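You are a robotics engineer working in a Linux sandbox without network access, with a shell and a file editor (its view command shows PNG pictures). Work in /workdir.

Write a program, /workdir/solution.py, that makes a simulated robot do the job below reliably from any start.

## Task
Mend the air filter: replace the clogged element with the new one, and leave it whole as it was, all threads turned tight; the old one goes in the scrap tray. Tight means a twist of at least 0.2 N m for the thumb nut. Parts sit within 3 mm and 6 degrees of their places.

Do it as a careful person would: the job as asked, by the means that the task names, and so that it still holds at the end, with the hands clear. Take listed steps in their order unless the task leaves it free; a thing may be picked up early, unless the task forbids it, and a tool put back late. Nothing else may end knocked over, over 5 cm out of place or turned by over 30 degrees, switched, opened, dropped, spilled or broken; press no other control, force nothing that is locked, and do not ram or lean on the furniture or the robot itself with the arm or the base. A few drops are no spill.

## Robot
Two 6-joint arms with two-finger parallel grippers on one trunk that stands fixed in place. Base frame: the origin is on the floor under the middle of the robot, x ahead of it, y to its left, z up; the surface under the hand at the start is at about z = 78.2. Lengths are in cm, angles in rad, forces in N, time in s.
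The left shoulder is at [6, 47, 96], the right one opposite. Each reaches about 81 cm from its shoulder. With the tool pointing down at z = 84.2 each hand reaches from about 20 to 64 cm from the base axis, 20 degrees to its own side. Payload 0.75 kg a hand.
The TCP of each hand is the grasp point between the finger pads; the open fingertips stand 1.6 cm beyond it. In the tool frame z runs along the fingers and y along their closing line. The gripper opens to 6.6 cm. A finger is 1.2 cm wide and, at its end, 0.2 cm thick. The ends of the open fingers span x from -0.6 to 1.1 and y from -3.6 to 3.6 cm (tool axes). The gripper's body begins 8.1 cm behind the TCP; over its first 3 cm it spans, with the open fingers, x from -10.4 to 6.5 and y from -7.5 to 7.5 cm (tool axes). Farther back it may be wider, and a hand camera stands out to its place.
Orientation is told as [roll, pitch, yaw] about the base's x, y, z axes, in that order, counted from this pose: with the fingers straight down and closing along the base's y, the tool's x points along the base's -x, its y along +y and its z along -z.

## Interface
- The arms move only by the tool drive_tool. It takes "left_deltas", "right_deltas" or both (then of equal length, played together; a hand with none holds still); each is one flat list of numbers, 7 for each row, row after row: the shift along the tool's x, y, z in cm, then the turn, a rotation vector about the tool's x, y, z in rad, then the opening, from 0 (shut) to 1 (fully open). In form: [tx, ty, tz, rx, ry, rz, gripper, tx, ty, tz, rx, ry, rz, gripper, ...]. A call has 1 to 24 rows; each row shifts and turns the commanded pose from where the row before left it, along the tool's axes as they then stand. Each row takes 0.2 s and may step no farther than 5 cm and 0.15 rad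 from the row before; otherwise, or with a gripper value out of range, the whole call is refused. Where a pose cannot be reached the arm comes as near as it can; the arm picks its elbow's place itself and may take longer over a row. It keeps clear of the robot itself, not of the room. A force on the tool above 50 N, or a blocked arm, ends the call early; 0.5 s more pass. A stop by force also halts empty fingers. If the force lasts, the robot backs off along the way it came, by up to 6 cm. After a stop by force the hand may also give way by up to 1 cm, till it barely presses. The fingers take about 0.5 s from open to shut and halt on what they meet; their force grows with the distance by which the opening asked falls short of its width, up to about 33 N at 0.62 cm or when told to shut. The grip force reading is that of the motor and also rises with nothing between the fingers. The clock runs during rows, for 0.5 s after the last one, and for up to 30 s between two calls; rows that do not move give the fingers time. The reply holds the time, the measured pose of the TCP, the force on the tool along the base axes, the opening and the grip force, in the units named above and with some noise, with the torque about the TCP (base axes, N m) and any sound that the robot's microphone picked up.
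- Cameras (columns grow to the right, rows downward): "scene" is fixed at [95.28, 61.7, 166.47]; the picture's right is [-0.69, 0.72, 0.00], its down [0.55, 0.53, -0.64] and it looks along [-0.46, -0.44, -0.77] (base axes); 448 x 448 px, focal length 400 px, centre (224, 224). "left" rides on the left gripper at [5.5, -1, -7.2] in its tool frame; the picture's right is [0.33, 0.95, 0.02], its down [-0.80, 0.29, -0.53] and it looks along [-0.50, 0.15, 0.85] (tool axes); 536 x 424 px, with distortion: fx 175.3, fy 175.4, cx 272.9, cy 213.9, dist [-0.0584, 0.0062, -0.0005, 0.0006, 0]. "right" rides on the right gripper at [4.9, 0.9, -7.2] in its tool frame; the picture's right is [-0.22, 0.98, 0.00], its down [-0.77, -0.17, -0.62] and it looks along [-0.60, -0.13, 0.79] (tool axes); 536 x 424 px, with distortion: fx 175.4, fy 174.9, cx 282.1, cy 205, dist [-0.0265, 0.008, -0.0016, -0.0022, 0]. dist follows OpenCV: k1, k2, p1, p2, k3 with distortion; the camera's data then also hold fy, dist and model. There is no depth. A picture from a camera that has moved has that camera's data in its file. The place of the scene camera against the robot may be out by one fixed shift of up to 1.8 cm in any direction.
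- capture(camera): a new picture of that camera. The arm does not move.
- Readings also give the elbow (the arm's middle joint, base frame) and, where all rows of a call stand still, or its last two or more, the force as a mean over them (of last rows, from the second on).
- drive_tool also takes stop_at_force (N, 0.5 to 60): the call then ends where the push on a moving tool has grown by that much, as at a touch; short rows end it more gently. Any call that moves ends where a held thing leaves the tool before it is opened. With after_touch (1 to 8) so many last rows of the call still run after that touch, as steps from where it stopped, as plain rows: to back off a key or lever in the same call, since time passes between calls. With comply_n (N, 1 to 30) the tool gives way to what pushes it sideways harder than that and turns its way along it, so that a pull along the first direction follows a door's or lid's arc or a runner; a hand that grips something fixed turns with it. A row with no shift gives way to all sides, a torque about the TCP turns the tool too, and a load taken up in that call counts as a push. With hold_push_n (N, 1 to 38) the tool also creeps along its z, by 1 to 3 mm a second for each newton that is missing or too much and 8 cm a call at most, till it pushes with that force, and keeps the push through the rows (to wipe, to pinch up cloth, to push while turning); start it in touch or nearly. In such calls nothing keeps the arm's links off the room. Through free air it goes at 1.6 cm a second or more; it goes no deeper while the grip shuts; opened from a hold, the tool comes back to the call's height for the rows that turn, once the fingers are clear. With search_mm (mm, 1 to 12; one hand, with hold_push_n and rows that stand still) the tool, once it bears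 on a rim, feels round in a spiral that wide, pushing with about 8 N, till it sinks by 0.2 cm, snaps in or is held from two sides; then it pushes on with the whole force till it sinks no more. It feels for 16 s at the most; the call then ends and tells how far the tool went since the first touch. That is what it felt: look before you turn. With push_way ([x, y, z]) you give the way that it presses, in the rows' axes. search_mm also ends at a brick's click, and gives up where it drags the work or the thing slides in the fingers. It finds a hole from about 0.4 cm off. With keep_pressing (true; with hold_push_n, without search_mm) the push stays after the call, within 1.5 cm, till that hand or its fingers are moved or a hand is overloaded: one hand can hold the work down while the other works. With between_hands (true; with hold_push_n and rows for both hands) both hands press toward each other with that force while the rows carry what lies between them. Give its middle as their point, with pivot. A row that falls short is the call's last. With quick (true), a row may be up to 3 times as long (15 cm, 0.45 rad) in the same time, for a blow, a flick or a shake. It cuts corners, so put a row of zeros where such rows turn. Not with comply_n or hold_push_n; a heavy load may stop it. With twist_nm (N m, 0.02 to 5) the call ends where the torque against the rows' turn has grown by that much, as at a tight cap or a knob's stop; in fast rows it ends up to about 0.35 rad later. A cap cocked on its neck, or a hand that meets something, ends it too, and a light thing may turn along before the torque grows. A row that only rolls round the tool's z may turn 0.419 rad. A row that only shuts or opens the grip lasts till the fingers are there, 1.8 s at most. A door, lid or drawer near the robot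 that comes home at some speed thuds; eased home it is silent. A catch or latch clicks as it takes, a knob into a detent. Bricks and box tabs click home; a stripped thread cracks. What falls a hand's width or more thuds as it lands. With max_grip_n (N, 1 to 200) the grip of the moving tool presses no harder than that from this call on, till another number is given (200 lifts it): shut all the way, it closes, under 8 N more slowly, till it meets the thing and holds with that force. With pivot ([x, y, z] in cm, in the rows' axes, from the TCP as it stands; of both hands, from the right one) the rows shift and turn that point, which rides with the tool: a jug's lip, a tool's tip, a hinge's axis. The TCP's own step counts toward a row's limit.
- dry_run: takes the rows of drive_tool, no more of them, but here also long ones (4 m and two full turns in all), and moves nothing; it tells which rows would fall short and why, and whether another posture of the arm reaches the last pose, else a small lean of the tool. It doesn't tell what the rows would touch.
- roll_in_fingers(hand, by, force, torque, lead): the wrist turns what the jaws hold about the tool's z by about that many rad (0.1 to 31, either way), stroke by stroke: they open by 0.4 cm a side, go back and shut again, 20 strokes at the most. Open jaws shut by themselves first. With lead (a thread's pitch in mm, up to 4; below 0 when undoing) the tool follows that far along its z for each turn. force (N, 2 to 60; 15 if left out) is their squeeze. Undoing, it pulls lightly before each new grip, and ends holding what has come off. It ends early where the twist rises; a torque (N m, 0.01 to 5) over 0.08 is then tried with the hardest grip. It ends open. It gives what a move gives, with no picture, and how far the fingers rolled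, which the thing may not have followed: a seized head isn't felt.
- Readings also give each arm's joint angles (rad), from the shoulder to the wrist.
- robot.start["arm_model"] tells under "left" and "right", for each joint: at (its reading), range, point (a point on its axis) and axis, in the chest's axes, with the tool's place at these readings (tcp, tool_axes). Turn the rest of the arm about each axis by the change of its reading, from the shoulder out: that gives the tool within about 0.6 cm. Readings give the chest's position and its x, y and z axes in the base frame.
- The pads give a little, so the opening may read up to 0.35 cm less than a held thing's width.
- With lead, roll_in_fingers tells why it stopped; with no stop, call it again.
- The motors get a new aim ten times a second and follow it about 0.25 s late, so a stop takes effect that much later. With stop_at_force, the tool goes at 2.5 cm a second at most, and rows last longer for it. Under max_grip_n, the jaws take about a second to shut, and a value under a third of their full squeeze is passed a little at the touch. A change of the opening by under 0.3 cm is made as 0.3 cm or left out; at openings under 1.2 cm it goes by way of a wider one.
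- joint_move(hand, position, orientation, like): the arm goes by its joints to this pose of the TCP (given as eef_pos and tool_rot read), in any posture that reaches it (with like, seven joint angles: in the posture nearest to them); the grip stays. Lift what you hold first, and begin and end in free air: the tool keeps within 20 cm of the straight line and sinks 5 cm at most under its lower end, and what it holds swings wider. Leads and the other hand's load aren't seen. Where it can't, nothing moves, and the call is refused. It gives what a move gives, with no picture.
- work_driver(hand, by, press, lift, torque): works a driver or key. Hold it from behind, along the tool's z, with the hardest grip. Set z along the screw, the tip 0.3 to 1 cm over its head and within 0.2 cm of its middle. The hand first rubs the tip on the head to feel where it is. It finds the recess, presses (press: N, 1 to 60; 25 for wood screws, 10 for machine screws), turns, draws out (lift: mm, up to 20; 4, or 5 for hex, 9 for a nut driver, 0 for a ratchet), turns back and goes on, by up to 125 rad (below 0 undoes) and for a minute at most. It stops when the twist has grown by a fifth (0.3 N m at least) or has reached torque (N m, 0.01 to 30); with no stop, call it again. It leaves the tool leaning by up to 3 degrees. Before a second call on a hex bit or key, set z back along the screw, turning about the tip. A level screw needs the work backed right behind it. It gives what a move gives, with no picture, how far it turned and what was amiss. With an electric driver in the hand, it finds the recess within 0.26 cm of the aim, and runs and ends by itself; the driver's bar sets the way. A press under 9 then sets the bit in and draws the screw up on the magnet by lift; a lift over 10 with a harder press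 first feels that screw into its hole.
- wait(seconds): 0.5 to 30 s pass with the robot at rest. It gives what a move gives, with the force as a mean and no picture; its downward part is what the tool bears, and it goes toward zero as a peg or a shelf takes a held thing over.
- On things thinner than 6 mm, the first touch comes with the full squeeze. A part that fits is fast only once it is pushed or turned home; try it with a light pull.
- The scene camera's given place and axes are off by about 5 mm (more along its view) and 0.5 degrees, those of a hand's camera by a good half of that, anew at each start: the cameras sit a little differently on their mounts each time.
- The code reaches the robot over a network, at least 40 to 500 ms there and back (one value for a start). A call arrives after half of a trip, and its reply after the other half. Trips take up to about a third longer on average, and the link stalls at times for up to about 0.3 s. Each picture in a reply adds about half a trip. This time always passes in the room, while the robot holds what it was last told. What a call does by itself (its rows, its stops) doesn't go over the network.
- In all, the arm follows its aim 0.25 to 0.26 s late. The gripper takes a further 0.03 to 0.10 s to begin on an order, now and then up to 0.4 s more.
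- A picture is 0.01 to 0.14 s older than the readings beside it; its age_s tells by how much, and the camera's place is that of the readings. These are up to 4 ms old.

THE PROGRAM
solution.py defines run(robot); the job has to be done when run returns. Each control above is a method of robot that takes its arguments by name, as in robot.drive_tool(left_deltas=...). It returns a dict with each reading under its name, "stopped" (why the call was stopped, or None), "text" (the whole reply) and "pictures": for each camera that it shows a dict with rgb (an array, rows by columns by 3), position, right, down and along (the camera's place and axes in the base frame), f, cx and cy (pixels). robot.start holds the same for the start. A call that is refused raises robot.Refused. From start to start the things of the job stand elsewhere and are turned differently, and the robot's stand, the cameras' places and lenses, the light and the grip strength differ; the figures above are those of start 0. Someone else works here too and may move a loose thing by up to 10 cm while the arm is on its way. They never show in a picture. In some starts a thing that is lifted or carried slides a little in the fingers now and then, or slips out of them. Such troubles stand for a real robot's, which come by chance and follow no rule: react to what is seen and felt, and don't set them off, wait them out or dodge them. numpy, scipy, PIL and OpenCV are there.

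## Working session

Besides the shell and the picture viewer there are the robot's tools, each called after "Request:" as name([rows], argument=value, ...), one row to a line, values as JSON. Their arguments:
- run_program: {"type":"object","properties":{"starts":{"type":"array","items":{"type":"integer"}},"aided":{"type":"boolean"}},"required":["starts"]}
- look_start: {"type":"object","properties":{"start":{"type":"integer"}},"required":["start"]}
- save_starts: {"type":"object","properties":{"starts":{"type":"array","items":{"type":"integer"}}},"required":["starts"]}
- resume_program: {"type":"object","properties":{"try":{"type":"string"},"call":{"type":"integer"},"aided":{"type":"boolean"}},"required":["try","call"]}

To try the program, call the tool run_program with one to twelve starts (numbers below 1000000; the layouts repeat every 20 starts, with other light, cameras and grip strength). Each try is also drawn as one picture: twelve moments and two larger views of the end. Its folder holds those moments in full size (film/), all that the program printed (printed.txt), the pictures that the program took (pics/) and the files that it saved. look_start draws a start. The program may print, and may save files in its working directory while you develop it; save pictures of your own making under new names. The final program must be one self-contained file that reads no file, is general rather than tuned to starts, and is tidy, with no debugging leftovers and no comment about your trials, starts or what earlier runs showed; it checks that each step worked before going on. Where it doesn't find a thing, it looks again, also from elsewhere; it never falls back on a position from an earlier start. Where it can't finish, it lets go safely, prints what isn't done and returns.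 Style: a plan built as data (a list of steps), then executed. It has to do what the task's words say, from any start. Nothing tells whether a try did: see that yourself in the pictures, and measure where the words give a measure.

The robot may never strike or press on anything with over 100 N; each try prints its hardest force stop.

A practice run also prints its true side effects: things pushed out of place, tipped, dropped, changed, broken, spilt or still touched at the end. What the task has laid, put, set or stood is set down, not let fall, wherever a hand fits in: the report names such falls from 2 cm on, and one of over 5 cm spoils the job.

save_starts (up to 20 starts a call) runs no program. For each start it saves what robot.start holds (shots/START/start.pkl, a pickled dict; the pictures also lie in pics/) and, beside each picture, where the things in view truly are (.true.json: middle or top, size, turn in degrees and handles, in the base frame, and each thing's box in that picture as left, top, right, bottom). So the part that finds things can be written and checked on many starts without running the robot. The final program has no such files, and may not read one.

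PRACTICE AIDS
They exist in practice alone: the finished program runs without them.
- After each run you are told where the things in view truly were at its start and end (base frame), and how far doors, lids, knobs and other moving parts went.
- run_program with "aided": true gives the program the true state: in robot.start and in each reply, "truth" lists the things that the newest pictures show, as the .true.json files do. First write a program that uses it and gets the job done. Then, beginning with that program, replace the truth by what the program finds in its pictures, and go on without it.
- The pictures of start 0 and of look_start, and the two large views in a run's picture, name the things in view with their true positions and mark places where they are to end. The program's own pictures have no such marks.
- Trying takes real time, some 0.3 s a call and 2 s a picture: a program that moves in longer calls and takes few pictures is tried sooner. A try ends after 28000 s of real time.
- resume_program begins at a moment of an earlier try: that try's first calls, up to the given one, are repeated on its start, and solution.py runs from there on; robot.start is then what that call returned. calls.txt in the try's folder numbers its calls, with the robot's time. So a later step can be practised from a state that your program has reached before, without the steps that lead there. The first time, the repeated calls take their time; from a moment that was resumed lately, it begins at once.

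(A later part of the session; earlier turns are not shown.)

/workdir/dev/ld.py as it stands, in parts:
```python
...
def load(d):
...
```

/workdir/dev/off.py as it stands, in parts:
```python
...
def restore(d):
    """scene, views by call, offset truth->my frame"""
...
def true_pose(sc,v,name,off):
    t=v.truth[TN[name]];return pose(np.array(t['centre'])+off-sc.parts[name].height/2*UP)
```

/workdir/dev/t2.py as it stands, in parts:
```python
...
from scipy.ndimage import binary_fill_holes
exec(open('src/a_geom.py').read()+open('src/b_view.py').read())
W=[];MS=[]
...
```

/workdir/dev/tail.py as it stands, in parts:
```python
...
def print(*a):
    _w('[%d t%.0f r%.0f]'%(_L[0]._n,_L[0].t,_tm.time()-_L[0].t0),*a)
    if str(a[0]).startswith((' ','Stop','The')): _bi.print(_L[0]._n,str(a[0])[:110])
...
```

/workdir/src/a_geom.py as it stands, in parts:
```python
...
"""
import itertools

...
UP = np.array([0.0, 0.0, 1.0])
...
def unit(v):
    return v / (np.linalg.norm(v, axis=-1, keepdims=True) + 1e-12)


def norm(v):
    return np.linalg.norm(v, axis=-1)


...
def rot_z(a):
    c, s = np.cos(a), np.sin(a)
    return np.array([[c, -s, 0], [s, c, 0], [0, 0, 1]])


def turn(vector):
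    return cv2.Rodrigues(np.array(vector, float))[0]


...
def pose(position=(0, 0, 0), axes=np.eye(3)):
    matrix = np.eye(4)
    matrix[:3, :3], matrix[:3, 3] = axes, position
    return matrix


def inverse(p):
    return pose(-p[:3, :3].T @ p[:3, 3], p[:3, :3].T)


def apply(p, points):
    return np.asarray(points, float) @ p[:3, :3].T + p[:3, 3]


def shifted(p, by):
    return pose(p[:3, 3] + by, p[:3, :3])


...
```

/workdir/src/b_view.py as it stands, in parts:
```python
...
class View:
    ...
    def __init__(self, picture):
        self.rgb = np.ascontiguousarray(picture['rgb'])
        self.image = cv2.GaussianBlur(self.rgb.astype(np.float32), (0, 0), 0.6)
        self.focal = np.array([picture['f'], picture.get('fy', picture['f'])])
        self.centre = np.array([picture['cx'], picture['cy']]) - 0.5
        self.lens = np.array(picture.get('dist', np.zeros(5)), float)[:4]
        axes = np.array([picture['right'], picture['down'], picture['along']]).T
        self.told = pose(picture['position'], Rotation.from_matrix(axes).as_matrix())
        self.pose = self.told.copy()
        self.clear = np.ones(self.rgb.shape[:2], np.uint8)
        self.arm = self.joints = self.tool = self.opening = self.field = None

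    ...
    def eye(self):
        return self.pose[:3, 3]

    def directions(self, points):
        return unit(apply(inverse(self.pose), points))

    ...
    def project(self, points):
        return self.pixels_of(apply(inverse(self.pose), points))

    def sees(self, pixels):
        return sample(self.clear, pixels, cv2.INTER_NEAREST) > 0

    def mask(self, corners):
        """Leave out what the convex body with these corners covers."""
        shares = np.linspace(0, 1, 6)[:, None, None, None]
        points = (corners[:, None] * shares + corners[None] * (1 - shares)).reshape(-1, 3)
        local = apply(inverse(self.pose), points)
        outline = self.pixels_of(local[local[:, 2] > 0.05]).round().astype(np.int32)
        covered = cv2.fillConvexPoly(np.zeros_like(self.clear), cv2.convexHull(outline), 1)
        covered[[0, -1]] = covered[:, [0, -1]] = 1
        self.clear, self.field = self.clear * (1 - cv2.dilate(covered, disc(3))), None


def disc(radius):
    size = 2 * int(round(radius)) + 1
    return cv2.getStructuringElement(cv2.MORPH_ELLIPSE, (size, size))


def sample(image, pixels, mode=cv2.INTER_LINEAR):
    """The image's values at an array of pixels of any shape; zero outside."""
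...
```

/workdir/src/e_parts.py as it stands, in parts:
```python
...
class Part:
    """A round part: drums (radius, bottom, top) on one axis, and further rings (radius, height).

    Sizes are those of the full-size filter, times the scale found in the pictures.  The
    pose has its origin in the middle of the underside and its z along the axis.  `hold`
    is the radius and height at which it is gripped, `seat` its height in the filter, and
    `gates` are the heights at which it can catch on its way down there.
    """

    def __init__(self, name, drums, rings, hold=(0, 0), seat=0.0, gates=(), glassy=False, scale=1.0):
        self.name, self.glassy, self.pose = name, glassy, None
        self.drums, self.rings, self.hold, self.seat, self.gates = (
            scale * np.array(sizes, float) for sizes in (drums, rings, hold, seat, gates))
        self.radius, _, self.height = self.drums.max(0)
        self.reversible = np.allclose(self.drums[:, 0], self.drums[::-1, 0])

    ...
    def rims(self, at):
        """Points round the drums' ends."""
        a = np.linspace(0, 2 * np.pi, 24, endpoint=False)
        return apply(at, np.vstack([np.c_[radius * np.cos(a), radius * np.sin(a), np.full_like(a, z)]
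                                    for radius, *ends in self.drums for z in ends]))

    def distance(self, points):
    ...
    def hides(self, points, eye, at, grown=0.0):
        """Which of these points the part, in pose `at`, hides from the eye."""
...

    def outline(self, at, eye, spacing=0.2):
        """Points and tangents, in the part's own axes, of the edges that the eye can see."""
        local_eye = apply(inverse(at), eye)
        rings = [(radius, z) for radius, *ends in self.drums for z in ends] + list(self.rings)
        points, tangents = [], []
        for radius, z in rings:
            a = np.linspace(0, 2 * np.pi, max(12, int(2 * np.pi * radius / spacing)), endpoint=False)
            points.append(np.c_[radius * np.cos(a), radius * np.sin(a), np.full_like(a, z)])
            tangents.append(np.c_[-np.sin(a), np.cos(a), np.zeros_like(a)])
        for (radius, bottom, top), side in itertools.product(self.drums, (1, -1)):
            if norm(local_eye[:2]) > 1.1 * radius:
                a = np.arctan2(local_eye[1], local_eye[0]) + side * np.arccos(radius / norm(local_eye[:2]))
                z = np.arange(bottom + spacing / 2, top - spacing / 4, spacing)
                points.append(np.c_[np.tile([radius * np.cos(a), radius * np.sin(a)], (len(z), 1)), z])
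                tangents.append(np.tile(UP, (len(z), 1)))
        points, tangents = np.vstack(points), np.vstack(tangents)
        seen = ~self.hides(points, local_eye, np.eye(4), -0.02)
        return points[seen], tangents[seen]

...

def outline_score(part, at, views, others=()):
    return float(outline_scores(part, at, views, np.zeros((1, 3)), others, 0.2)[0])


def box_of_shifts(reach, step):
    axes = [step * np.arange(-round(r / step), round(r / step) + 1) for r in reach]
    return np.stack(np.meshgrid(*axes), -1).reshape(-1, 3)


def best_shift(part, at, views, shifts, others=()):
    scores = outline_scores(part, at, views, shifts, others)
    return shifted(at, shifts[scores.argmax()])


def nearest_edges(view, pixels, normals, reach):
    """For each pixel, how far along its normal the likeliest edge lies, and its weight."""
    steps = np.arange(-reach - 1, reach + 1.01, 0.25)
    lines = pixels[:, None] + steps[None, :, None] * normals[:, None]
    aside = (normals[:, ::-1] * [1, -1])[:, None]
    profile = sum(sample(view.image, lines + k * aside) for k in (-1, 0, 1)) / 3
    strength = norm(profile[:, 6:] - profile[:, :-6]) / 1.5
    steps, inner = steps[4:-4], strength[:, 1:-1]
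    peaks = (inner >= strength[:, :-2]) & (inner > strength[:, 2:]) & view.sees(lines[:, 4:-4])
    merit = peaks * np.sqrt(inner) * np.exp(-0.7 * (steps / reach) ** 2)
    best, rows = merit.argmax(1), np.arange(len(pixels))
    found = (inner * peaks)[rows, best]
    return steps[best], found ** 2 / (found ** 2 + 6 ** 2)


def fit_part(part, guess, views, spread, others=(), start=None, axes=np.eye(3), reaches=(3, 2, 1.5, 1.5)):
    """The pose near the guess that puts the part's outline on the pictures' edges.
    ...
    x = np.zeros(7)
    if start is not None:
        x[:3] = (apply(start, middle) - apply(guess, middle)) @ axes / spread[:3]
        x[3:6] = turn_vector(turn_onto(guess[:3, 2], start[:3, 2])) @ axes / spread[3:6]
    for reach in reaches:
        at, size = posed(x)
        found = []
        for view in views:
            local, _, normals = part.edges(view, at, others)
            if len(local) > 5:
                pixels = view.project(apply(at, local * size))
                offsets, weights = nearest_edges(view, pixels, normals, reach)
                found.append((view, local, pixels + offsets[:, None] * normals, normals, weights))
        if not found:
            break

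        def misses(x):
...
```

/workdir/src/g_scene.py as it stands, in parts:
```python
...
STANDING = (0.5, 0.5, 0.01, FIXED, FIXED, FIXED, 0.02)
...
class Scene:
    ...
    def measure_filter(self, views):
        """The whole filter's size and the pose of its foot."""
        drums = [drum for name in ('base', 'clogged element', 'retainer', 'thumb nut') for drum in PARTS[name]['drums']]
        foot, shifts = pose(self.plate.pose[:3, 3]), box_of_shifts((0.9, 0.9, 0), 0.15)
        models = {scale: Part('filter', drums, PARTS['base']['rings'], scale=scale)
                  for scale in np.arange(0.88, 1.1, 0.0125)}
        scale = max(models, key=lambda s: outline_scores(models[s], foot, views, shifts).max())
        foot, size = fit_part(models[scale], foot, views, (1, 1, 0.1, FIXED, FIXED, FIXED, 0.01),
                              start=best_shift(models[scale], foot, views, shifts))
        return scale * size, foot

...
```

View /workdir/pics/a.png

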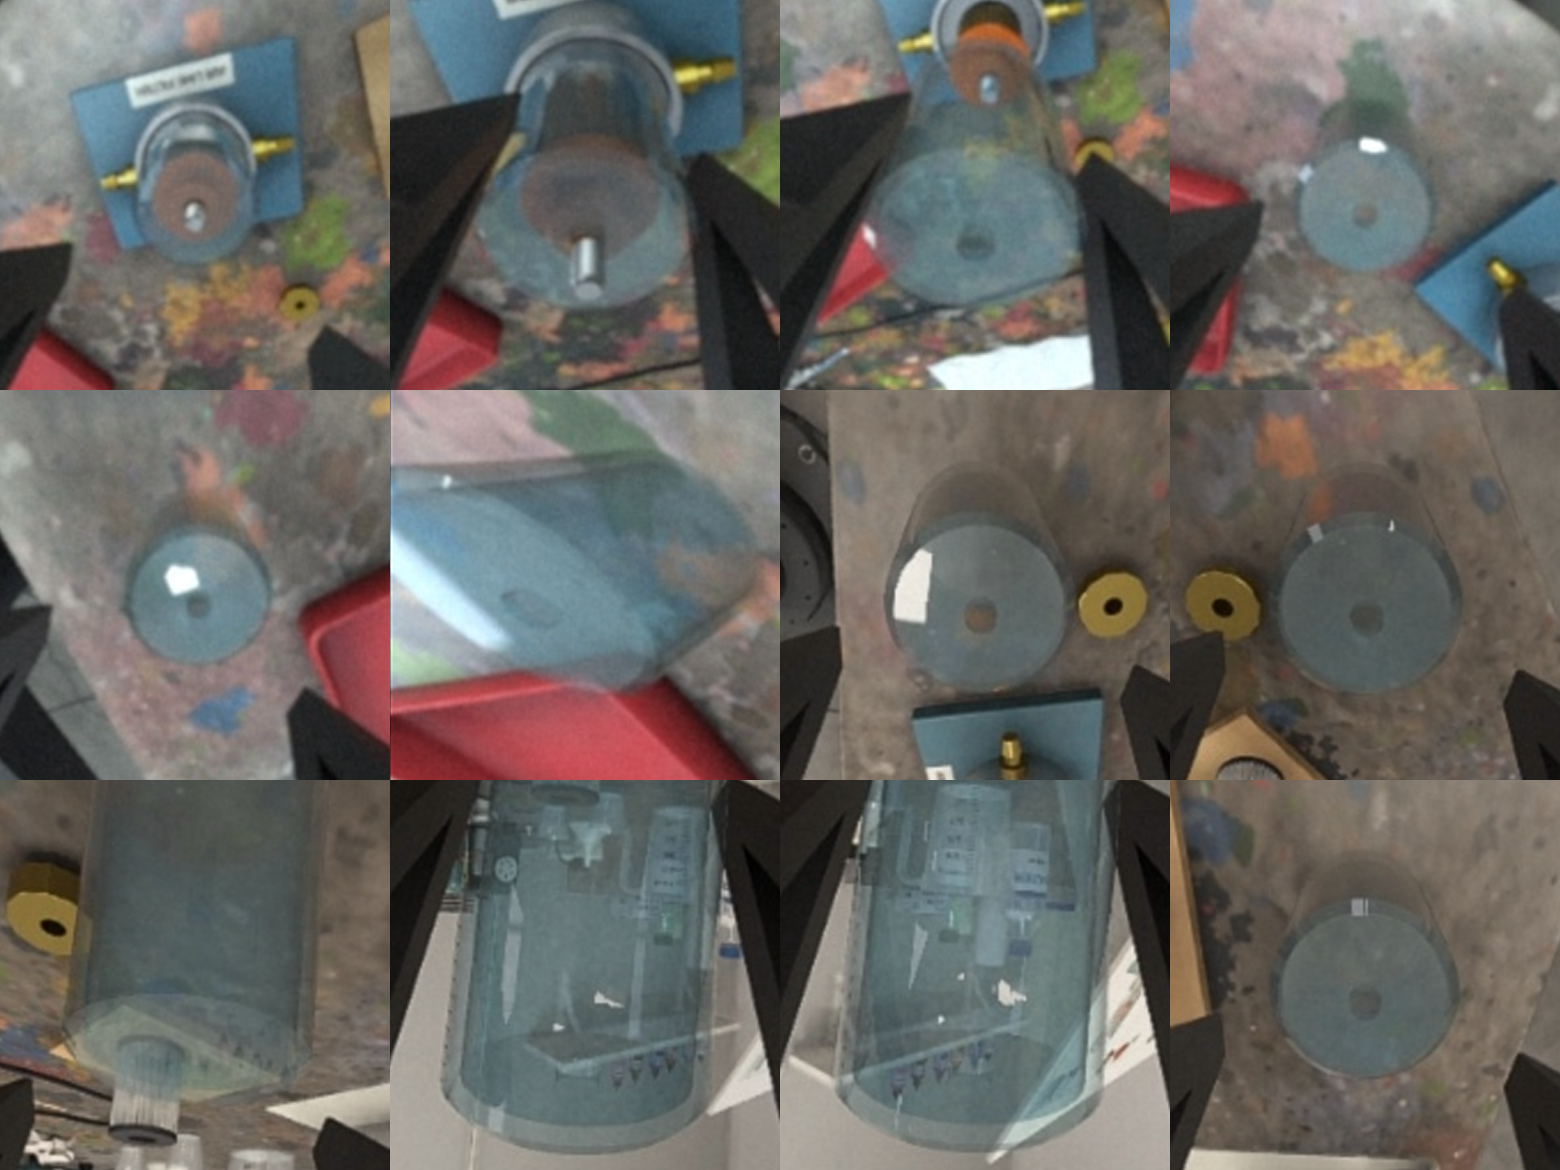

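```bash
cd /workdir && python - <<'E'
s=open('src/e_parts.py').read()
a=s.index("    def outline(self");b=s.index("def outline_score(")
s=s[:a]+'''    def outline(self, at, eye, spacing):
        """Points of the edges that the eye can see, their tangents and the ways into the part."""
        local_eye = apply(inverse(at), eye)
        rims = [(radius, z, -1) for radius, *ends in self.drums for z in ends]
        edges = []
        for radius, z, inward in rims + [(radius, z, 1) for radius, z in self.bores]:
            a = np.linspace(0, 2 * np.pi, int(2 * np.pi * max(radius, 1 + self.glassy) / spacing), endpoint=False)
            radial = np.c_[np.cos(a), np.sin(a), np.zeros_like(a)]
            edges.append([radius * radial + z * UP, np.cross(UP, radial), inward * radial])
        for (radius, bottom, top), side in itertools.product(self.drums, (1, -1)):
            if norm(local_eye[:2]) > 1.1 * radius:
                a = np.arctan2(local_eye[1], local_eye[0]) + side * np.arccos(radius / norm(local_eye[:2]))
                z = np.arange(bottom + spacing / 2, top - spacing / 4, spacing)[:, None]
                edges.append(np.broadcast_arrays(radius * rot_z(a)[:, 0] + z * UP, UP, -rot_z(a)[:, 0]))
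        edges = np.concatenate(edges, 1)
        return edges[:, ~self.hides(edges[0], local_eye, np.eye(4), -0.02)]

    def edges(self, view, at, others=(), spacing=0.2):
        """The outline's points in the part's axes, their pixels and their inward normals there."""
        local, tangents, inward = self.outline(at, view.eye, spacing)
        points = apply(at, local)
        pixels, ahead, inside = view.project(apply(at, [local, local + 0.02 * tangents, local + 0.02 * inward]))
        normals = unit(ahead - pixels)[:, ::-1] * [1, -1]
        normals *= np.sign((normals * (inside - pixels)).sum(1, keepdims=True))
        seen = view.sees(pixels)
        for other in others:
            seen &= ~other.hides(points, view.eye, other.pose, -0.03)
        return local[seen], pixels[seen], normals[seen]

    def evidence(self, view, pixels, normals):
        """Up to 1 where the view has an edge like this part's: any edge, or for glass a bluer inside."""
        if self.glassy:
            return (sample(view.bluing, pixels) * normals).sum(-1)
        x, y = normals[..., 0], normals[..., 1]
        return (sample(view.contrast, pixels) * np.stack([x * x - y * y, 2 * x * y], -1)).sum(-1)


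def outline_scores(part, at, views, shifts, others=(), spacing=0.35):
    """How well the part's outline, moved by each of the shifts, lies on edges: 0 to 1."""
    total, count = np.zeros(len(shifts)), 10
    for view in views:
        local, _, normals = part.edges(view, at, others, spacing)
        total += part.evidence(view, view.project(apply(at, local) + shifts[:, None]), normals).sum(1)
        count += len(local)
    return total / count


'''+s[b:]
s=s.replace("rings (radius, height)","bores (radius, height)").replace("and further bores","and the mouths of bores").replace("drums, rings, hold","drums, bores, hold").replace("self.rings","self.bores")
s=s.replace("def nearest_edges(view, pixels, normals, reach):","def nearest_edges(view, pixels, normals, reach, glassy):")
s=s.replace('''    profile = sum(sample(view.image, lines + k * aside) for k in (-1, 0, 1)) / 3
    strength = norm(profile[:, 6:] - profile[:, :-6]) / 1.5
''','''    profile = sum(sample(view.blueness if glassy else view.image, lines + k * aside) for k in (-1, 0, 1)) / 3
    rises = (profile[:, 6:] - profile[:, :-6]) / 1.5
    strength = 300 * np.maximum(rises, 0) if glassy else norm(rises)
''').replace("nearest_edges(view, pixels, normals, reach)\n","nearest_edges(view, pixels, normals, reach, part.glassy)\n")
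open('src/e_parts.py','w').write(s)
s=open('src/b_view.py').read()
s=s.replace("self.opening = self.field = None","self.opening = None").replace("self.clear, self.field = self.clear * (1 - cv2.dilate(covered, disc(3))), None","self.clear = self.clear * (1 - cv2.dilate(covered, disc(3)))")
s=s.replace('''    def directions(self''','''    @functools.cached_property
    def contrast(self):
        """Per pixel, the doubled direction of the colour gradient, of length up to one."""
        dx, dy = gradients(self.image)
        xx, xy, yy = (dx * dx).sum(2), (dx * dy).sum(2), (dy * dy).sum(2)
        faint = (3 + 0.04 * self.image.mean(2)) ** 2
        return np.dstack([xx - yy, 2 * xy]) * (self.clear / (xx + yy + faint))[..., None]

    @functools.cached_property
    def blueness(self):
        red, green, blue = np.log(self.image + 8).transpose(2, 0, 1)
        return cv2.GaussianBlur(WG * green + WB * blue - red, (0, 0), SG)

    @functools.cached_property
    def bluing(self):
        """Per pixel, the direction in which it gets bluer, of length up to one."""
        slope = np.dstack(gradients(self.blueness))
        return slope * (self.clear / np.hypot(norm(slope), TH))[..., None]

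    def directions(self''').replace("def disc(radius)",'''WG,WB,SG,TH=.5,.5,.8,.015
def gradients(image):
    return [cv2.Sobel(image, cv2.CV_32F, *order) / 8 for order in ((1, 0), (0, 1))]


def disc(radius)''')
open('src/b_view.py','w').write(s)
s=open('src/a_geom.py').read().replace("import itertools","import functools\nimport itertools");open('src/a_geom.py','w').write(s)
for f in('src/f_things.py','src/g_scene.py'):
    s=open(f).read().replace("rings=","bores=").replace("['rings']","['bores']").replace("drums=[(2.8, 0, 7.15), (2.55, 7.15, 7.4)], bores=[(0.48, 7.4)]","drums=[(2.78, 0, 7.1), (2.52, 7.1, 7.37)], bores=[(0.48, 7.37)]");open(f,'w').write(s)
E
cat > dev/u9.py <<'E'
from off import *
import os
if not os.path.exists('/tmp/bowl.pkl'):
    C=[]
    for d in ('runs/012_start25','runs/012_start27'):
        sc,V,off=restore(d);p=sc.parts['bowl']
        for c,v in V.items():
            if c<60 or 'filter bowl' not in v.truth or v.truth['filter bowl']['tilt']>1: continue
            g=true_pose(sc,v,'bowl',off);tool=v.pose@inverse(v.arm.mount);l=apply(inverse(tool),apply(g,6*UP))
            if norm(l[:2])>2.5 or l[2]>14 or l[2]<-1 or (c<186 and c%4): continue
            t=v.truth['air filter base'];b0=pose(np.r_[t['centre'][:2],t['foot_top_z'][0]]+off);import copy
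            o=[copy.copy(sc.parts[n]) for n in('base','retainer','clogged element')]
            for k in o: k.pose=shifted(b0,k.seat*UP)
            C.append((d[-2:],c,p,g,v,o,norm((g-b0)[:2,3])<1))
    pickle.dump(C,open('/tmp/bowl.pkl','wb'))
C=pickle.load(open('/tmp/bowl.pkl','rb'));sh=box_of_shifts((1.5,1.5,0),.1);print(len(C),sum(c[-1] for c in C))
for cfg in (None,(.5,.5,.8,.015),(.5,.5,.8,.007),(.5,.5,1.2,.007),(.5,.5,.8,.03),(0,1,.8,.015),(1,0,.8,.01),(.55,.6,.8,.015)):
    R=[]
    for d,c,p,g,v,o,on in C:
        for k in('blueness','bluing'): v.__dict__.pop(k,None)
        p.glassy=cfg is not None
        if cfg: 
            import off as O;O.WG,O.WB,O.SG,O.TH=cfg
        S=outline_scores(p,g,[v],sh,o);f=fit_part(p,shifted(g,sh[S.argmax()]),[v],STANDING,o)[0]
        R.append((on,S[norm(sh)<.25].max(),S[norm(sh)>.6].max(),norm(sh[S.argmax()]),norm((f-g)[:2,3])))
    R=np.array(R)
    print(cfg,*['| true %.2f min %.2f false %.2f max %.2f ratio min %.2f err %.2f max %.2f fit %.2f max %.2f'%(r[:,1].mean(),r[:,1].min(),r[:,2].mean(),r[:,2].max(),(r[:,1]/r[:,2]).min(),np.median(r[:,3]),r[:,3].max(),np.median(r[:,4]),r[:,4].max()) for r in(R[R[:,0]==1],R[R[:,0]==0])])
E
python dev/u9.py
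```

```text
65 23
None | true 0.34 min 0.23 false 0.26 max 0.43 ratio min 0.72 err 0.10 max 1.44 fit 0.08 max 1.49 | true 0.39 min 0.23 false 0.19 max 0.30 ratio min 1.34 err 0.10 max 0.14 fit 0.06 max 0.10
(0.5, 0.5, 0.8, 0.015) | true 0.15 min 0.01 false 0.21 max 0.32 ratio min 0.08 err 0.67 max 1.91 fit 0.65 max 1.86 | true 0.54 min 0.23 false 0.34 max 0.44 ratio min 0.76 err 0.14 max 1.20 fit 0.19 max 1.26
(0.5, 0.5, 0.8, 0.007) | true 0.18 min 0.04 false 0.25 max 0.39 ratio min 0.19 err 0.85 max 1.98 fit 0.86 max 2.02 | true 0.64 min 0.27 false 0.43 max 0.56 ratio min 0.73 err 0.20 max 1.20 fit 0.19 max 1.26
(0.5, 0.5, 1.2, 0.007) | true 0.17 min 0.04 false 0.24 max 0.39 ratio min 0.15 err 0.85 max 2.05 fit 0.79 max 2.03 | true 0.66 min 0.27 false 0.45 max 0.58 ratio min 0.72 err 0.14 max 1.51 fit 0.14 max 1.29
(0.5, 0.5, 0.8, 0.03) | true 0.12 min 0.01 false 0.16 max 0.23 ratio min 0.03 err 0.63 max 1.91 fit 0.61 max 1.86 | true 0.40 min 0.16 false 0.24 max 0.33 ratio min 0.80 err 0.14 max 1.20 fit 0.19 max 1.26
(0, 1, 0.8, 0.015) | true 0.16 min 0.02 false 0.22 max 0.35 ratio min 0.13 err 0.67 max 1.91 fit 0.69 max 1.88 | true 0.57 min 0.25 false 0.36 max 0.47 ratio min 0.78 err 0.17 max 1.17 fit 0.18 max 1.28
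(1, 0, 0.8, 0.01) | true 0.16 min 0.02 false 0.21 max 0.31 ratio min 0.07 err 0.85 max 1.98 fit 0.84 max 2.03 | true 0.57 min 0.23 false 0.36 max 0.46 ratio min 0.68 err 0.14 max 1.20 fit 0.19 max 1.24
(0.55, 0.6, 0.8, 0.015) | true 0.17 min 0.02 false 0.19 max 0.31 ratio min 0.12 err 0.45 max 1.91 fit 0.52 max 1.84 | true 0.57 min 0.23 false 0.35 max 0.44 ratio min 0.82 err 0.14 max 1.17 fit 0.10 max 1.30
```

```bash
cd /workdir && python - <<'E'
s=open('src/e_parts.py').read()
a=s.index("    def outline(self");b=s.index("def outline_score(")
s=s[:a]+'''    def outline(self, at, eye, spacing):
        """Points and tangents, in the part's own axes, of the edges that the eye can see."""
        local_eye, edges = apply(inverse(at), eye), []
        for radius, z in [(radius, z) for radius, *ends in self.drums for z in ends] + list(self.bores):
            count = int(2 * np.pi * max(radius, 1.5 if self.glassy else 0.6) / spacing)
            edges.append([radius * circle(count) + z * UP, np.cross(UP, circle(count))])
        for (radius, bottom, top), side in itertools.product(self.drums, (1, -1)):
            if norm(local_eye[:2]) > 1.1 * radius:
                a = np.arctan2(local_eye[1], local_eye[0]) + side * np.arccos(radius / norm(local_eye[:2]))
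                z = np.arange(bottom + spacing / 2, top - spacing / 4, spacing)[:, None]
                edges.append(np.broadcast_arrays(radius * rot_z(a)[:, 0] + z * UP, UP))
        edges = np.concatenate(edges, 1)
        return edges[:, ~self.hides(edges[0], local_eye, np.eye(4), -0.02)]

    def edges(self, view, at, spacing=0.2):
        """The outline's points in the part's axes, their pixels and their normals there."""
        local, tangents = self.outline(at, view.eye, spacing)
        pixels, ahead = view.project(apply(at, [local, local + 0.02 * tangents]))
        seen = view.sees(pixels)
        for other in view.screens:
            seen &= ~other.hides(apply(at, local), view.eye, other.pose, -0.03)
        return local[seen], pixels[seen], (unit(ahead - pixels)[:, ::-1] * [1, -1])[seen]


def without(view, parts):
    """A copy of the view in which these parts' edges, and all that they hide, don't count."""
    rest = copy.copy(view)
    rest.screens, lines = parts, np.zeros_like(view.clear)
    for part in parts:
        column, row = part.edges(rest, part.pose, 0.06)[1].round().astype(int).T
        lines[row, column] = 1
    rest.unclaimed = 1 - cv2.dilate(lines, disc(DR))
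    rest.contrast = view.contrast * rest.unclaimed[..., None]
    return rest
DR=2


def outline_scores(part, at, views, shifts, spacing=0.35):
    """How well the part's outline, moved by each of the shifts, lies on edges: 0 to 1."""
    total, count = np.zeros(len(shifts)), 10
    for view in views:
        local, _, normals = part.edges(view, at, spacing)
        x, y = normals.T
        contrast = sample(view.contrast, view.project(apply(at, local) + shifts[:, None]))
        total += (contrast * np.c_[x * x - y * y, 2 * x * y]).sum((1, 2))
        count += len(local)
    return total / count


'''+s[b:]
s=s.replace("def nearest_edges(view, pixels, normals, reach, glassy):","def nearest_edges(view, pixels, normals, reach):")
s=s.replace('''    profile = sum(sample(view.blueness if glassy else view.image, lines + k * aside) for k in (-1, 0, 1)) / 3
    rises = (profile[:, 6:] - profile[:, :-6]) / 1.5
    strength = 300 * np.maximum(rises, 0) if glassy else norm(rises)
''','''    profile = sum(sample(view.image, lines + k * aside) for k in (-1, 0, 1)) / 3
    strength = norm(profile[:, 6:] - profile[:, :-6]) / 1.5
''').replace("reach, part.glassy)\n","reach)\n")
s=s.replace("& view.sees(lines[:, 4:-4])\n","& view.sees(lines[:, 4:-4])\n    peaks &= sample(view.unclaimed, lines[:, 4:-4], cv2.INTER_NEAREST) > 0\n")
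s=s.replace(", others=()","").replace(", others, 0.2",", 0.2").replace("shifts, others)","shifts)").replace("at, others)","at)")
s=s.replace('''        a = np.linspace(0, 2 * np.pi, 24, endpoint=False)
        return apply(at, np.vstack([np.c_[radius * np.cos(a), radius * np.sin(a), np.full_like(a, z)]
                                    for radius, *ends in self.drums for z in ends]))
''','''        return apply(at, np.vstack([radius * circle(24) + z * UP for radius, *ends in self.drums for z in ends]))
''')
open('src/e_parts.py','w').write(s)
s=open('src/b_view.py').read()
a=s.index("    @functools.cached_property\n    def blueness");b=s.index("    def directions(")
s=s[:a]+s[b:]
a=s.index("WG,WB,SG,TH=");b=s.index("def disc(");s=s[:a]+s[b:]
s=s.replace("dx, dy = gradients(self.image)","dx, dy = (cv2.Sobel(self.image, cv2.CV_32F, *order) / 8 for order in ((1, 0), (0, 1)))")
s=s.replace("        self.clear = np.ones(self.rgb.shape[:2], np.uint8)\n","        self.clear = self.unclaimed = np.ones(self.rgb.shape[:2], np.uint8)\n        self.screens = []\n")
open('src/b_view.py','w').write(s)
s=open('src/a_geom.py').read().replace("import functools","import copy\nimport functools").replace('''def turn(vector):''','''def circle(count):
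    a = np.linspace(0, 2 * np.pi, count, endpoint=False)
    return np.c_[np.cos(a), np.sin(a), np.zeros(count)]


def turn(vector):''');open('src/a_geom.py','w').write(s)
E
rm /tmp/bowl.pkl; python - <<'E'
s=open('/workdir/dev/u9.py').read()
a=s.index("for cfg in");s=s[:a]+'''import off as O
for cfg in (None,1,2):
    R=[]
    for d,c,p,g,v,o,on in C:
        O.DR=cfg or 0;w=without(v,o)
        if not cfg: w.contrast=v.contrast;w.unclaimed=v.unclaimed
        S=outline_scores(p,g,[w],sh);f=fit_part(p,shifted(g,sh[S.argmax()]),[w],STANDING)[0]
'''+s[s.index("        R.append"):]
open('/workdir/dev/u9.py','w').write(s)
E
python dev/u9.py
```

```text
65 23
None | true 0.33 min 0.24 false 0.25 max 0.41 ratio min 0.77 err 0.10 max 1.44 fit 0.11 max 1.49 | true 0.38 min 0.22 false 0.18 max 0.28 ratio min 1.36 err 0.10 max 0.14 fit 0.06 max 0.10
1 | true 0.24 min 0.14 false 0.18 max 0.23 ratio min 0.88 err 0.10 max 1.50 fit 0.12 max 1.44 | true 0.38 min 0.22 false 0.18 max 0.28 ratio min 1.36 err 0.10 max 0.14 fit 0.06 max 0.10
2 | true 0.20 min 0.10 false 0.16 max 0.22 ratio min 0.74 err 0.28 max 1.80 fit 0.24 max 1.80 | true 0.38 min 0.22 false 0.18 max 0.28 ratio min 1.36 err 0.10 max 0.14 fit 0.06 max 0.10
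```

```bash
cd /workdir && ls && wc -l src/*.py && cat dev/mk.sh && cat src/a_geom.py src/b_view.py
```

```text
__pycache__
dev
pics
runs
shots
solution.py
src
src_old
start0
  120 src/a_geom.py
   82 src/b_view.py
  223 src/c_arm.py
  201 src/d_bench.py
  222 src/e_parts.py
   30 src/f_things.py
  199 src/g_scene.py
  157 src/h_plan.py
  211 src/i_hand.py
  270 src/j_job.py
 1715 total
#!/bin/sh
cd /workdir; cat src/*.py dev/tail.py "$@" > solution.py; python -m py_compile solution.py && wc -l solution.py
"""Replace the clogged element of an air filter with two soft, imprecise arms.

The hand cameras first map the bench top, which calibrates both arms.  The parts are
then located by fitting their outlines, and the steps of PLAN are carried out and checked
one by one.  Lengths are in cm, angles in rad; poses are 4 x 4 matrices in the base frame.
"""
import copy
import functools
import itertools

import cv2
import numpy as np
from scipy.optimize import least_squares
from scipy.spatial.transform import Rotation

UP = np.array([0.0, 0.0, 1.0])


class Failure(Exception):
    """Something did not work, but may when tried again."""


class DeadEnd(Exception):
    """The job can't go on."""


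def first(items):
    return items[0]


# ---------------------------------------------------------------- geometry

def unit(v):
    return v / (np.linalg.norm(v, axis=-1, keepdims=True) + 1e-12)


def norm(v):
    return np.linalg.norm(v, axis=-1)


def angle_between(a, b):
    return float(np.arccos(np.clip(a @ b, -1, 1)))


def rot_x(a):
    c, s = np.cos(a), np.sin(a)
    return np.array([[1, 0, 0], [0, c, -s], [0, s, c]])


def rot_y(a):
    c, s = np.cos(a), np.sin(a)
    return np.array([[c, 0, s], [0, 1, 0], [-s, 0, c]])


def rot_z(a):
    c, s = np.cos(a), np.sin(a)
    return np.array([[c, -s, 0], [s, c, 0], [0, 0, 1]])


def circle(count):
    a = np.linspace(0, 2 * np.pi, count, endpoint=False)
    return np.c_[np.cos(a), np.sin(a), np.zeros(count)]


def turn(vector):
    return cv2.Rodrigues(np.array(vector, float))[0]


def turn_vector(matrix):
    return Rotation.from_matrix(matrix).as_rotvec()


def turn_onto(a, b):
    """The shortest turn that takes the direction a to the direction b."""
    across = np.cross(a, b)
    if norm(across) < 1e-9:
        across = np.cross(a, [0.6, 0.8, 0.0])
    return turn(unit(across) * angle_between(a, b))


def pose(position=(0, 0, 0), axes=np.eye(3)):
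    matrix = np.eye(4)
    matrix[:3, :3], matrix[:3, 3] = axes, position
    return matrix


def inverse(p):
    return pose(-p[:3, :3].T @ p[:3, 3], p[:3, :3].T)


def apply(p, points):
    return np.asarray(points, float) @ p[:3, :3].T + p[:3, 3]


def shifted(p, by):
    return pose(p[:3, 3] + by, p[:3, :3])


def blend(a, b, share):
    swing = turn_vector(a[:3, :3].T @ b[:3, :3])
    return pose(a[:3, 3] + share * (b[:3, 3] - a[:3, 3]), a[:3, :3] @ turn(share * swing))


def gap(a, b):
    """Shift and turn (base axes) that lead from pose a to pose b."""
    return np.r_[b[:3, 3] - a[:3, 3], turn_vector(b[:3, :3] @ a[:3, :3].T)]


def nudged(p, by):
    return pose(p[:3, 3] + by[:3], turn(by[3:]) @ p[:3, :3])


FINGERS_DOWN = np.diag([-1.0, 1.0, -1.0])


def hand_axes(heading, lean=0.0, spin=0.0):
    """Fingers down, leaning toward the heading, and spun about their own direction."""
    return rot_z(heading) @ rot_y(-lean) @ FINGERS_DOWN @ rot_z(spin)


# ---------------------------------------------------------------- pictures

# Convex pieces of one finger in tool axes, with y counted outward from its pad.
FINGER = [np.array(piece) for piece in (
    [(-0.6, 0.15, 1.75), (0.7, 0.0, 1.75), (0.7, 0.25, 1.75), (2.3, 0.45, -3.95), (2.3, 2.1, -3.95),
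     (-1.85, 0.4, -4.45), (-1.85, 2.0, -4.45)],
    [(2.4, 0.3, -4.2), (2.85, 0.2, -4.7), (2.85, 2.35, -4.7), (2.4, 2.35, -4.2), (3.1, 2.3, -5.6),
     (2.3, 0.4, -8.1), (2.3, 2.8, -8.1), (-1.2, 0.4, -8.1), (-1.2, 2.8, -8.1), (-1.85, 0.4, -4.45)])]


class View:
    """A picture with its camera; a hand's view also knows its arm's state."""

    def __init__(self, picture):
        self.rgb = np.ascontiguousarray(picture['rgb'])
        self.image = cv2.GaussianBlur(self.rgb.astype(np.float32), (0, 0), 0.6)
        self.focal = np.array([picture['f'], picture.get('fy', picture['f'])])
        self.centre = np.array([picture['cx'], picture['cy']]) - 0.5
        self.lens = np.array(picture.get('dist', np.zeros(5)), float)[:4]
        axes = np.array([picture['right'], picture['down'], picture['along']]).T
        self.told = pose(picture['position'], Rotation.from_matrix(axes).as_matrix())
        self.pose = self.told.copy()
        self.clear = self.unclaimed = np.ones(self.rgb.shape[:2], np.uint8)
        self.screens = []
        self.arm = self.joints = self.tool = self.opening = None

    @property
    def eye(self):
        return self.pose[:3, 3]

    def contrast(self):
        """Per pixel, the doubled direction of the colour gradient, of length up to one."""
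        dx, dy = (cv2.Sobel(self.image, cv2.CV_32F, *order) / 8 for order in ((1, 0), (0, 1)))
        xx, xy, yy = (dx * dx).sum(2), (dx * dy).sum(2), (dy * dy).sum(2)
        faint = (3 + 0.04 * self.image.mean(2)) ** 2
        return np.dstack([xx - yy, 2 * xy]) * (self.clear / (xx + yy + faint))[..., None]

    def directions(self, points):
        return unit(apply(inverse(self.pose), points))

    def pixels_of(self, local):
        depth = np.maximum(local[..., 2], np.hypot(local[..., 0], local[..., 1]) / 5 + 1e-6)
        x, y = local[..., 0] / depth, local[..., 1] / depth
        k1, k2, p1, p2 = self.lens
        r = np.minimum(x * x + y * y, 4.5)
        swell = 1 + k1 * r + k2 * r * r
        bent = np.stack([x * swell + 2 * p1 * x * y + p2 * (r + 2 * x * x),
                         y * swell + p1 * (r + 2 * y * y) + 2 * p2 * x * y], -1)
        return np.where(local[..., 2:] > 0, bent * self.focal + self.centre, -1e3)

    def project(self, points):
        return self.pixels_of(apply(inverse(self.pose), points))

    def sees(self, pixels):
        return sample(self.clear, pixels, cv2.INTER_NEAREST) > 0

    def mask(self, corners):
        """Leave out what the convex body with these corners covers."""
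        shares = np.linspace(0, 1, 6)[:, None, None, None]
        points = (corners[:, None] * shares + corners[None] * (1 - shares)).reshape(-1, 3)
        local = apply(inverse(self.pose), points)
        outline = self.pixels_of(local[local[:, 2] > 0.05]).round().astype(np.int32)
        covered = cv2.fillConvexPoly(np.zeros_like(self.clear), cv2.convexHull(outline), 1)
        covered[[0, -1]] = covered[:, [0, -1]] = 1
        self.clear = self.clear * (1 - cv2.dilate(covered, disc(3)))


def disc(radius):
    size = 2 * int(round(radius)) + 1
    return cv2.getStructuringElement(cv2.MORPH_ELLIPSE, (size, size))


def sample(image, pixels, mode=cv2.INTER_LINEAR):
    """The image's values at an array of pixels of any shape; zero outside."""
    count = pixels.size // 2
    grid = np.zeros((count // 1024 + 1, 1024, 2), np.float32)
    grid.reshape(-1, 2)[:count] = pixels.reshape(-1, 2)
    values = cv2.remap(image, grid, None, mode).reshape((-1,) + image.shape[2:])
    return values[:count].reshape(pixels.shape[:-1] + image.shape[2:])
```

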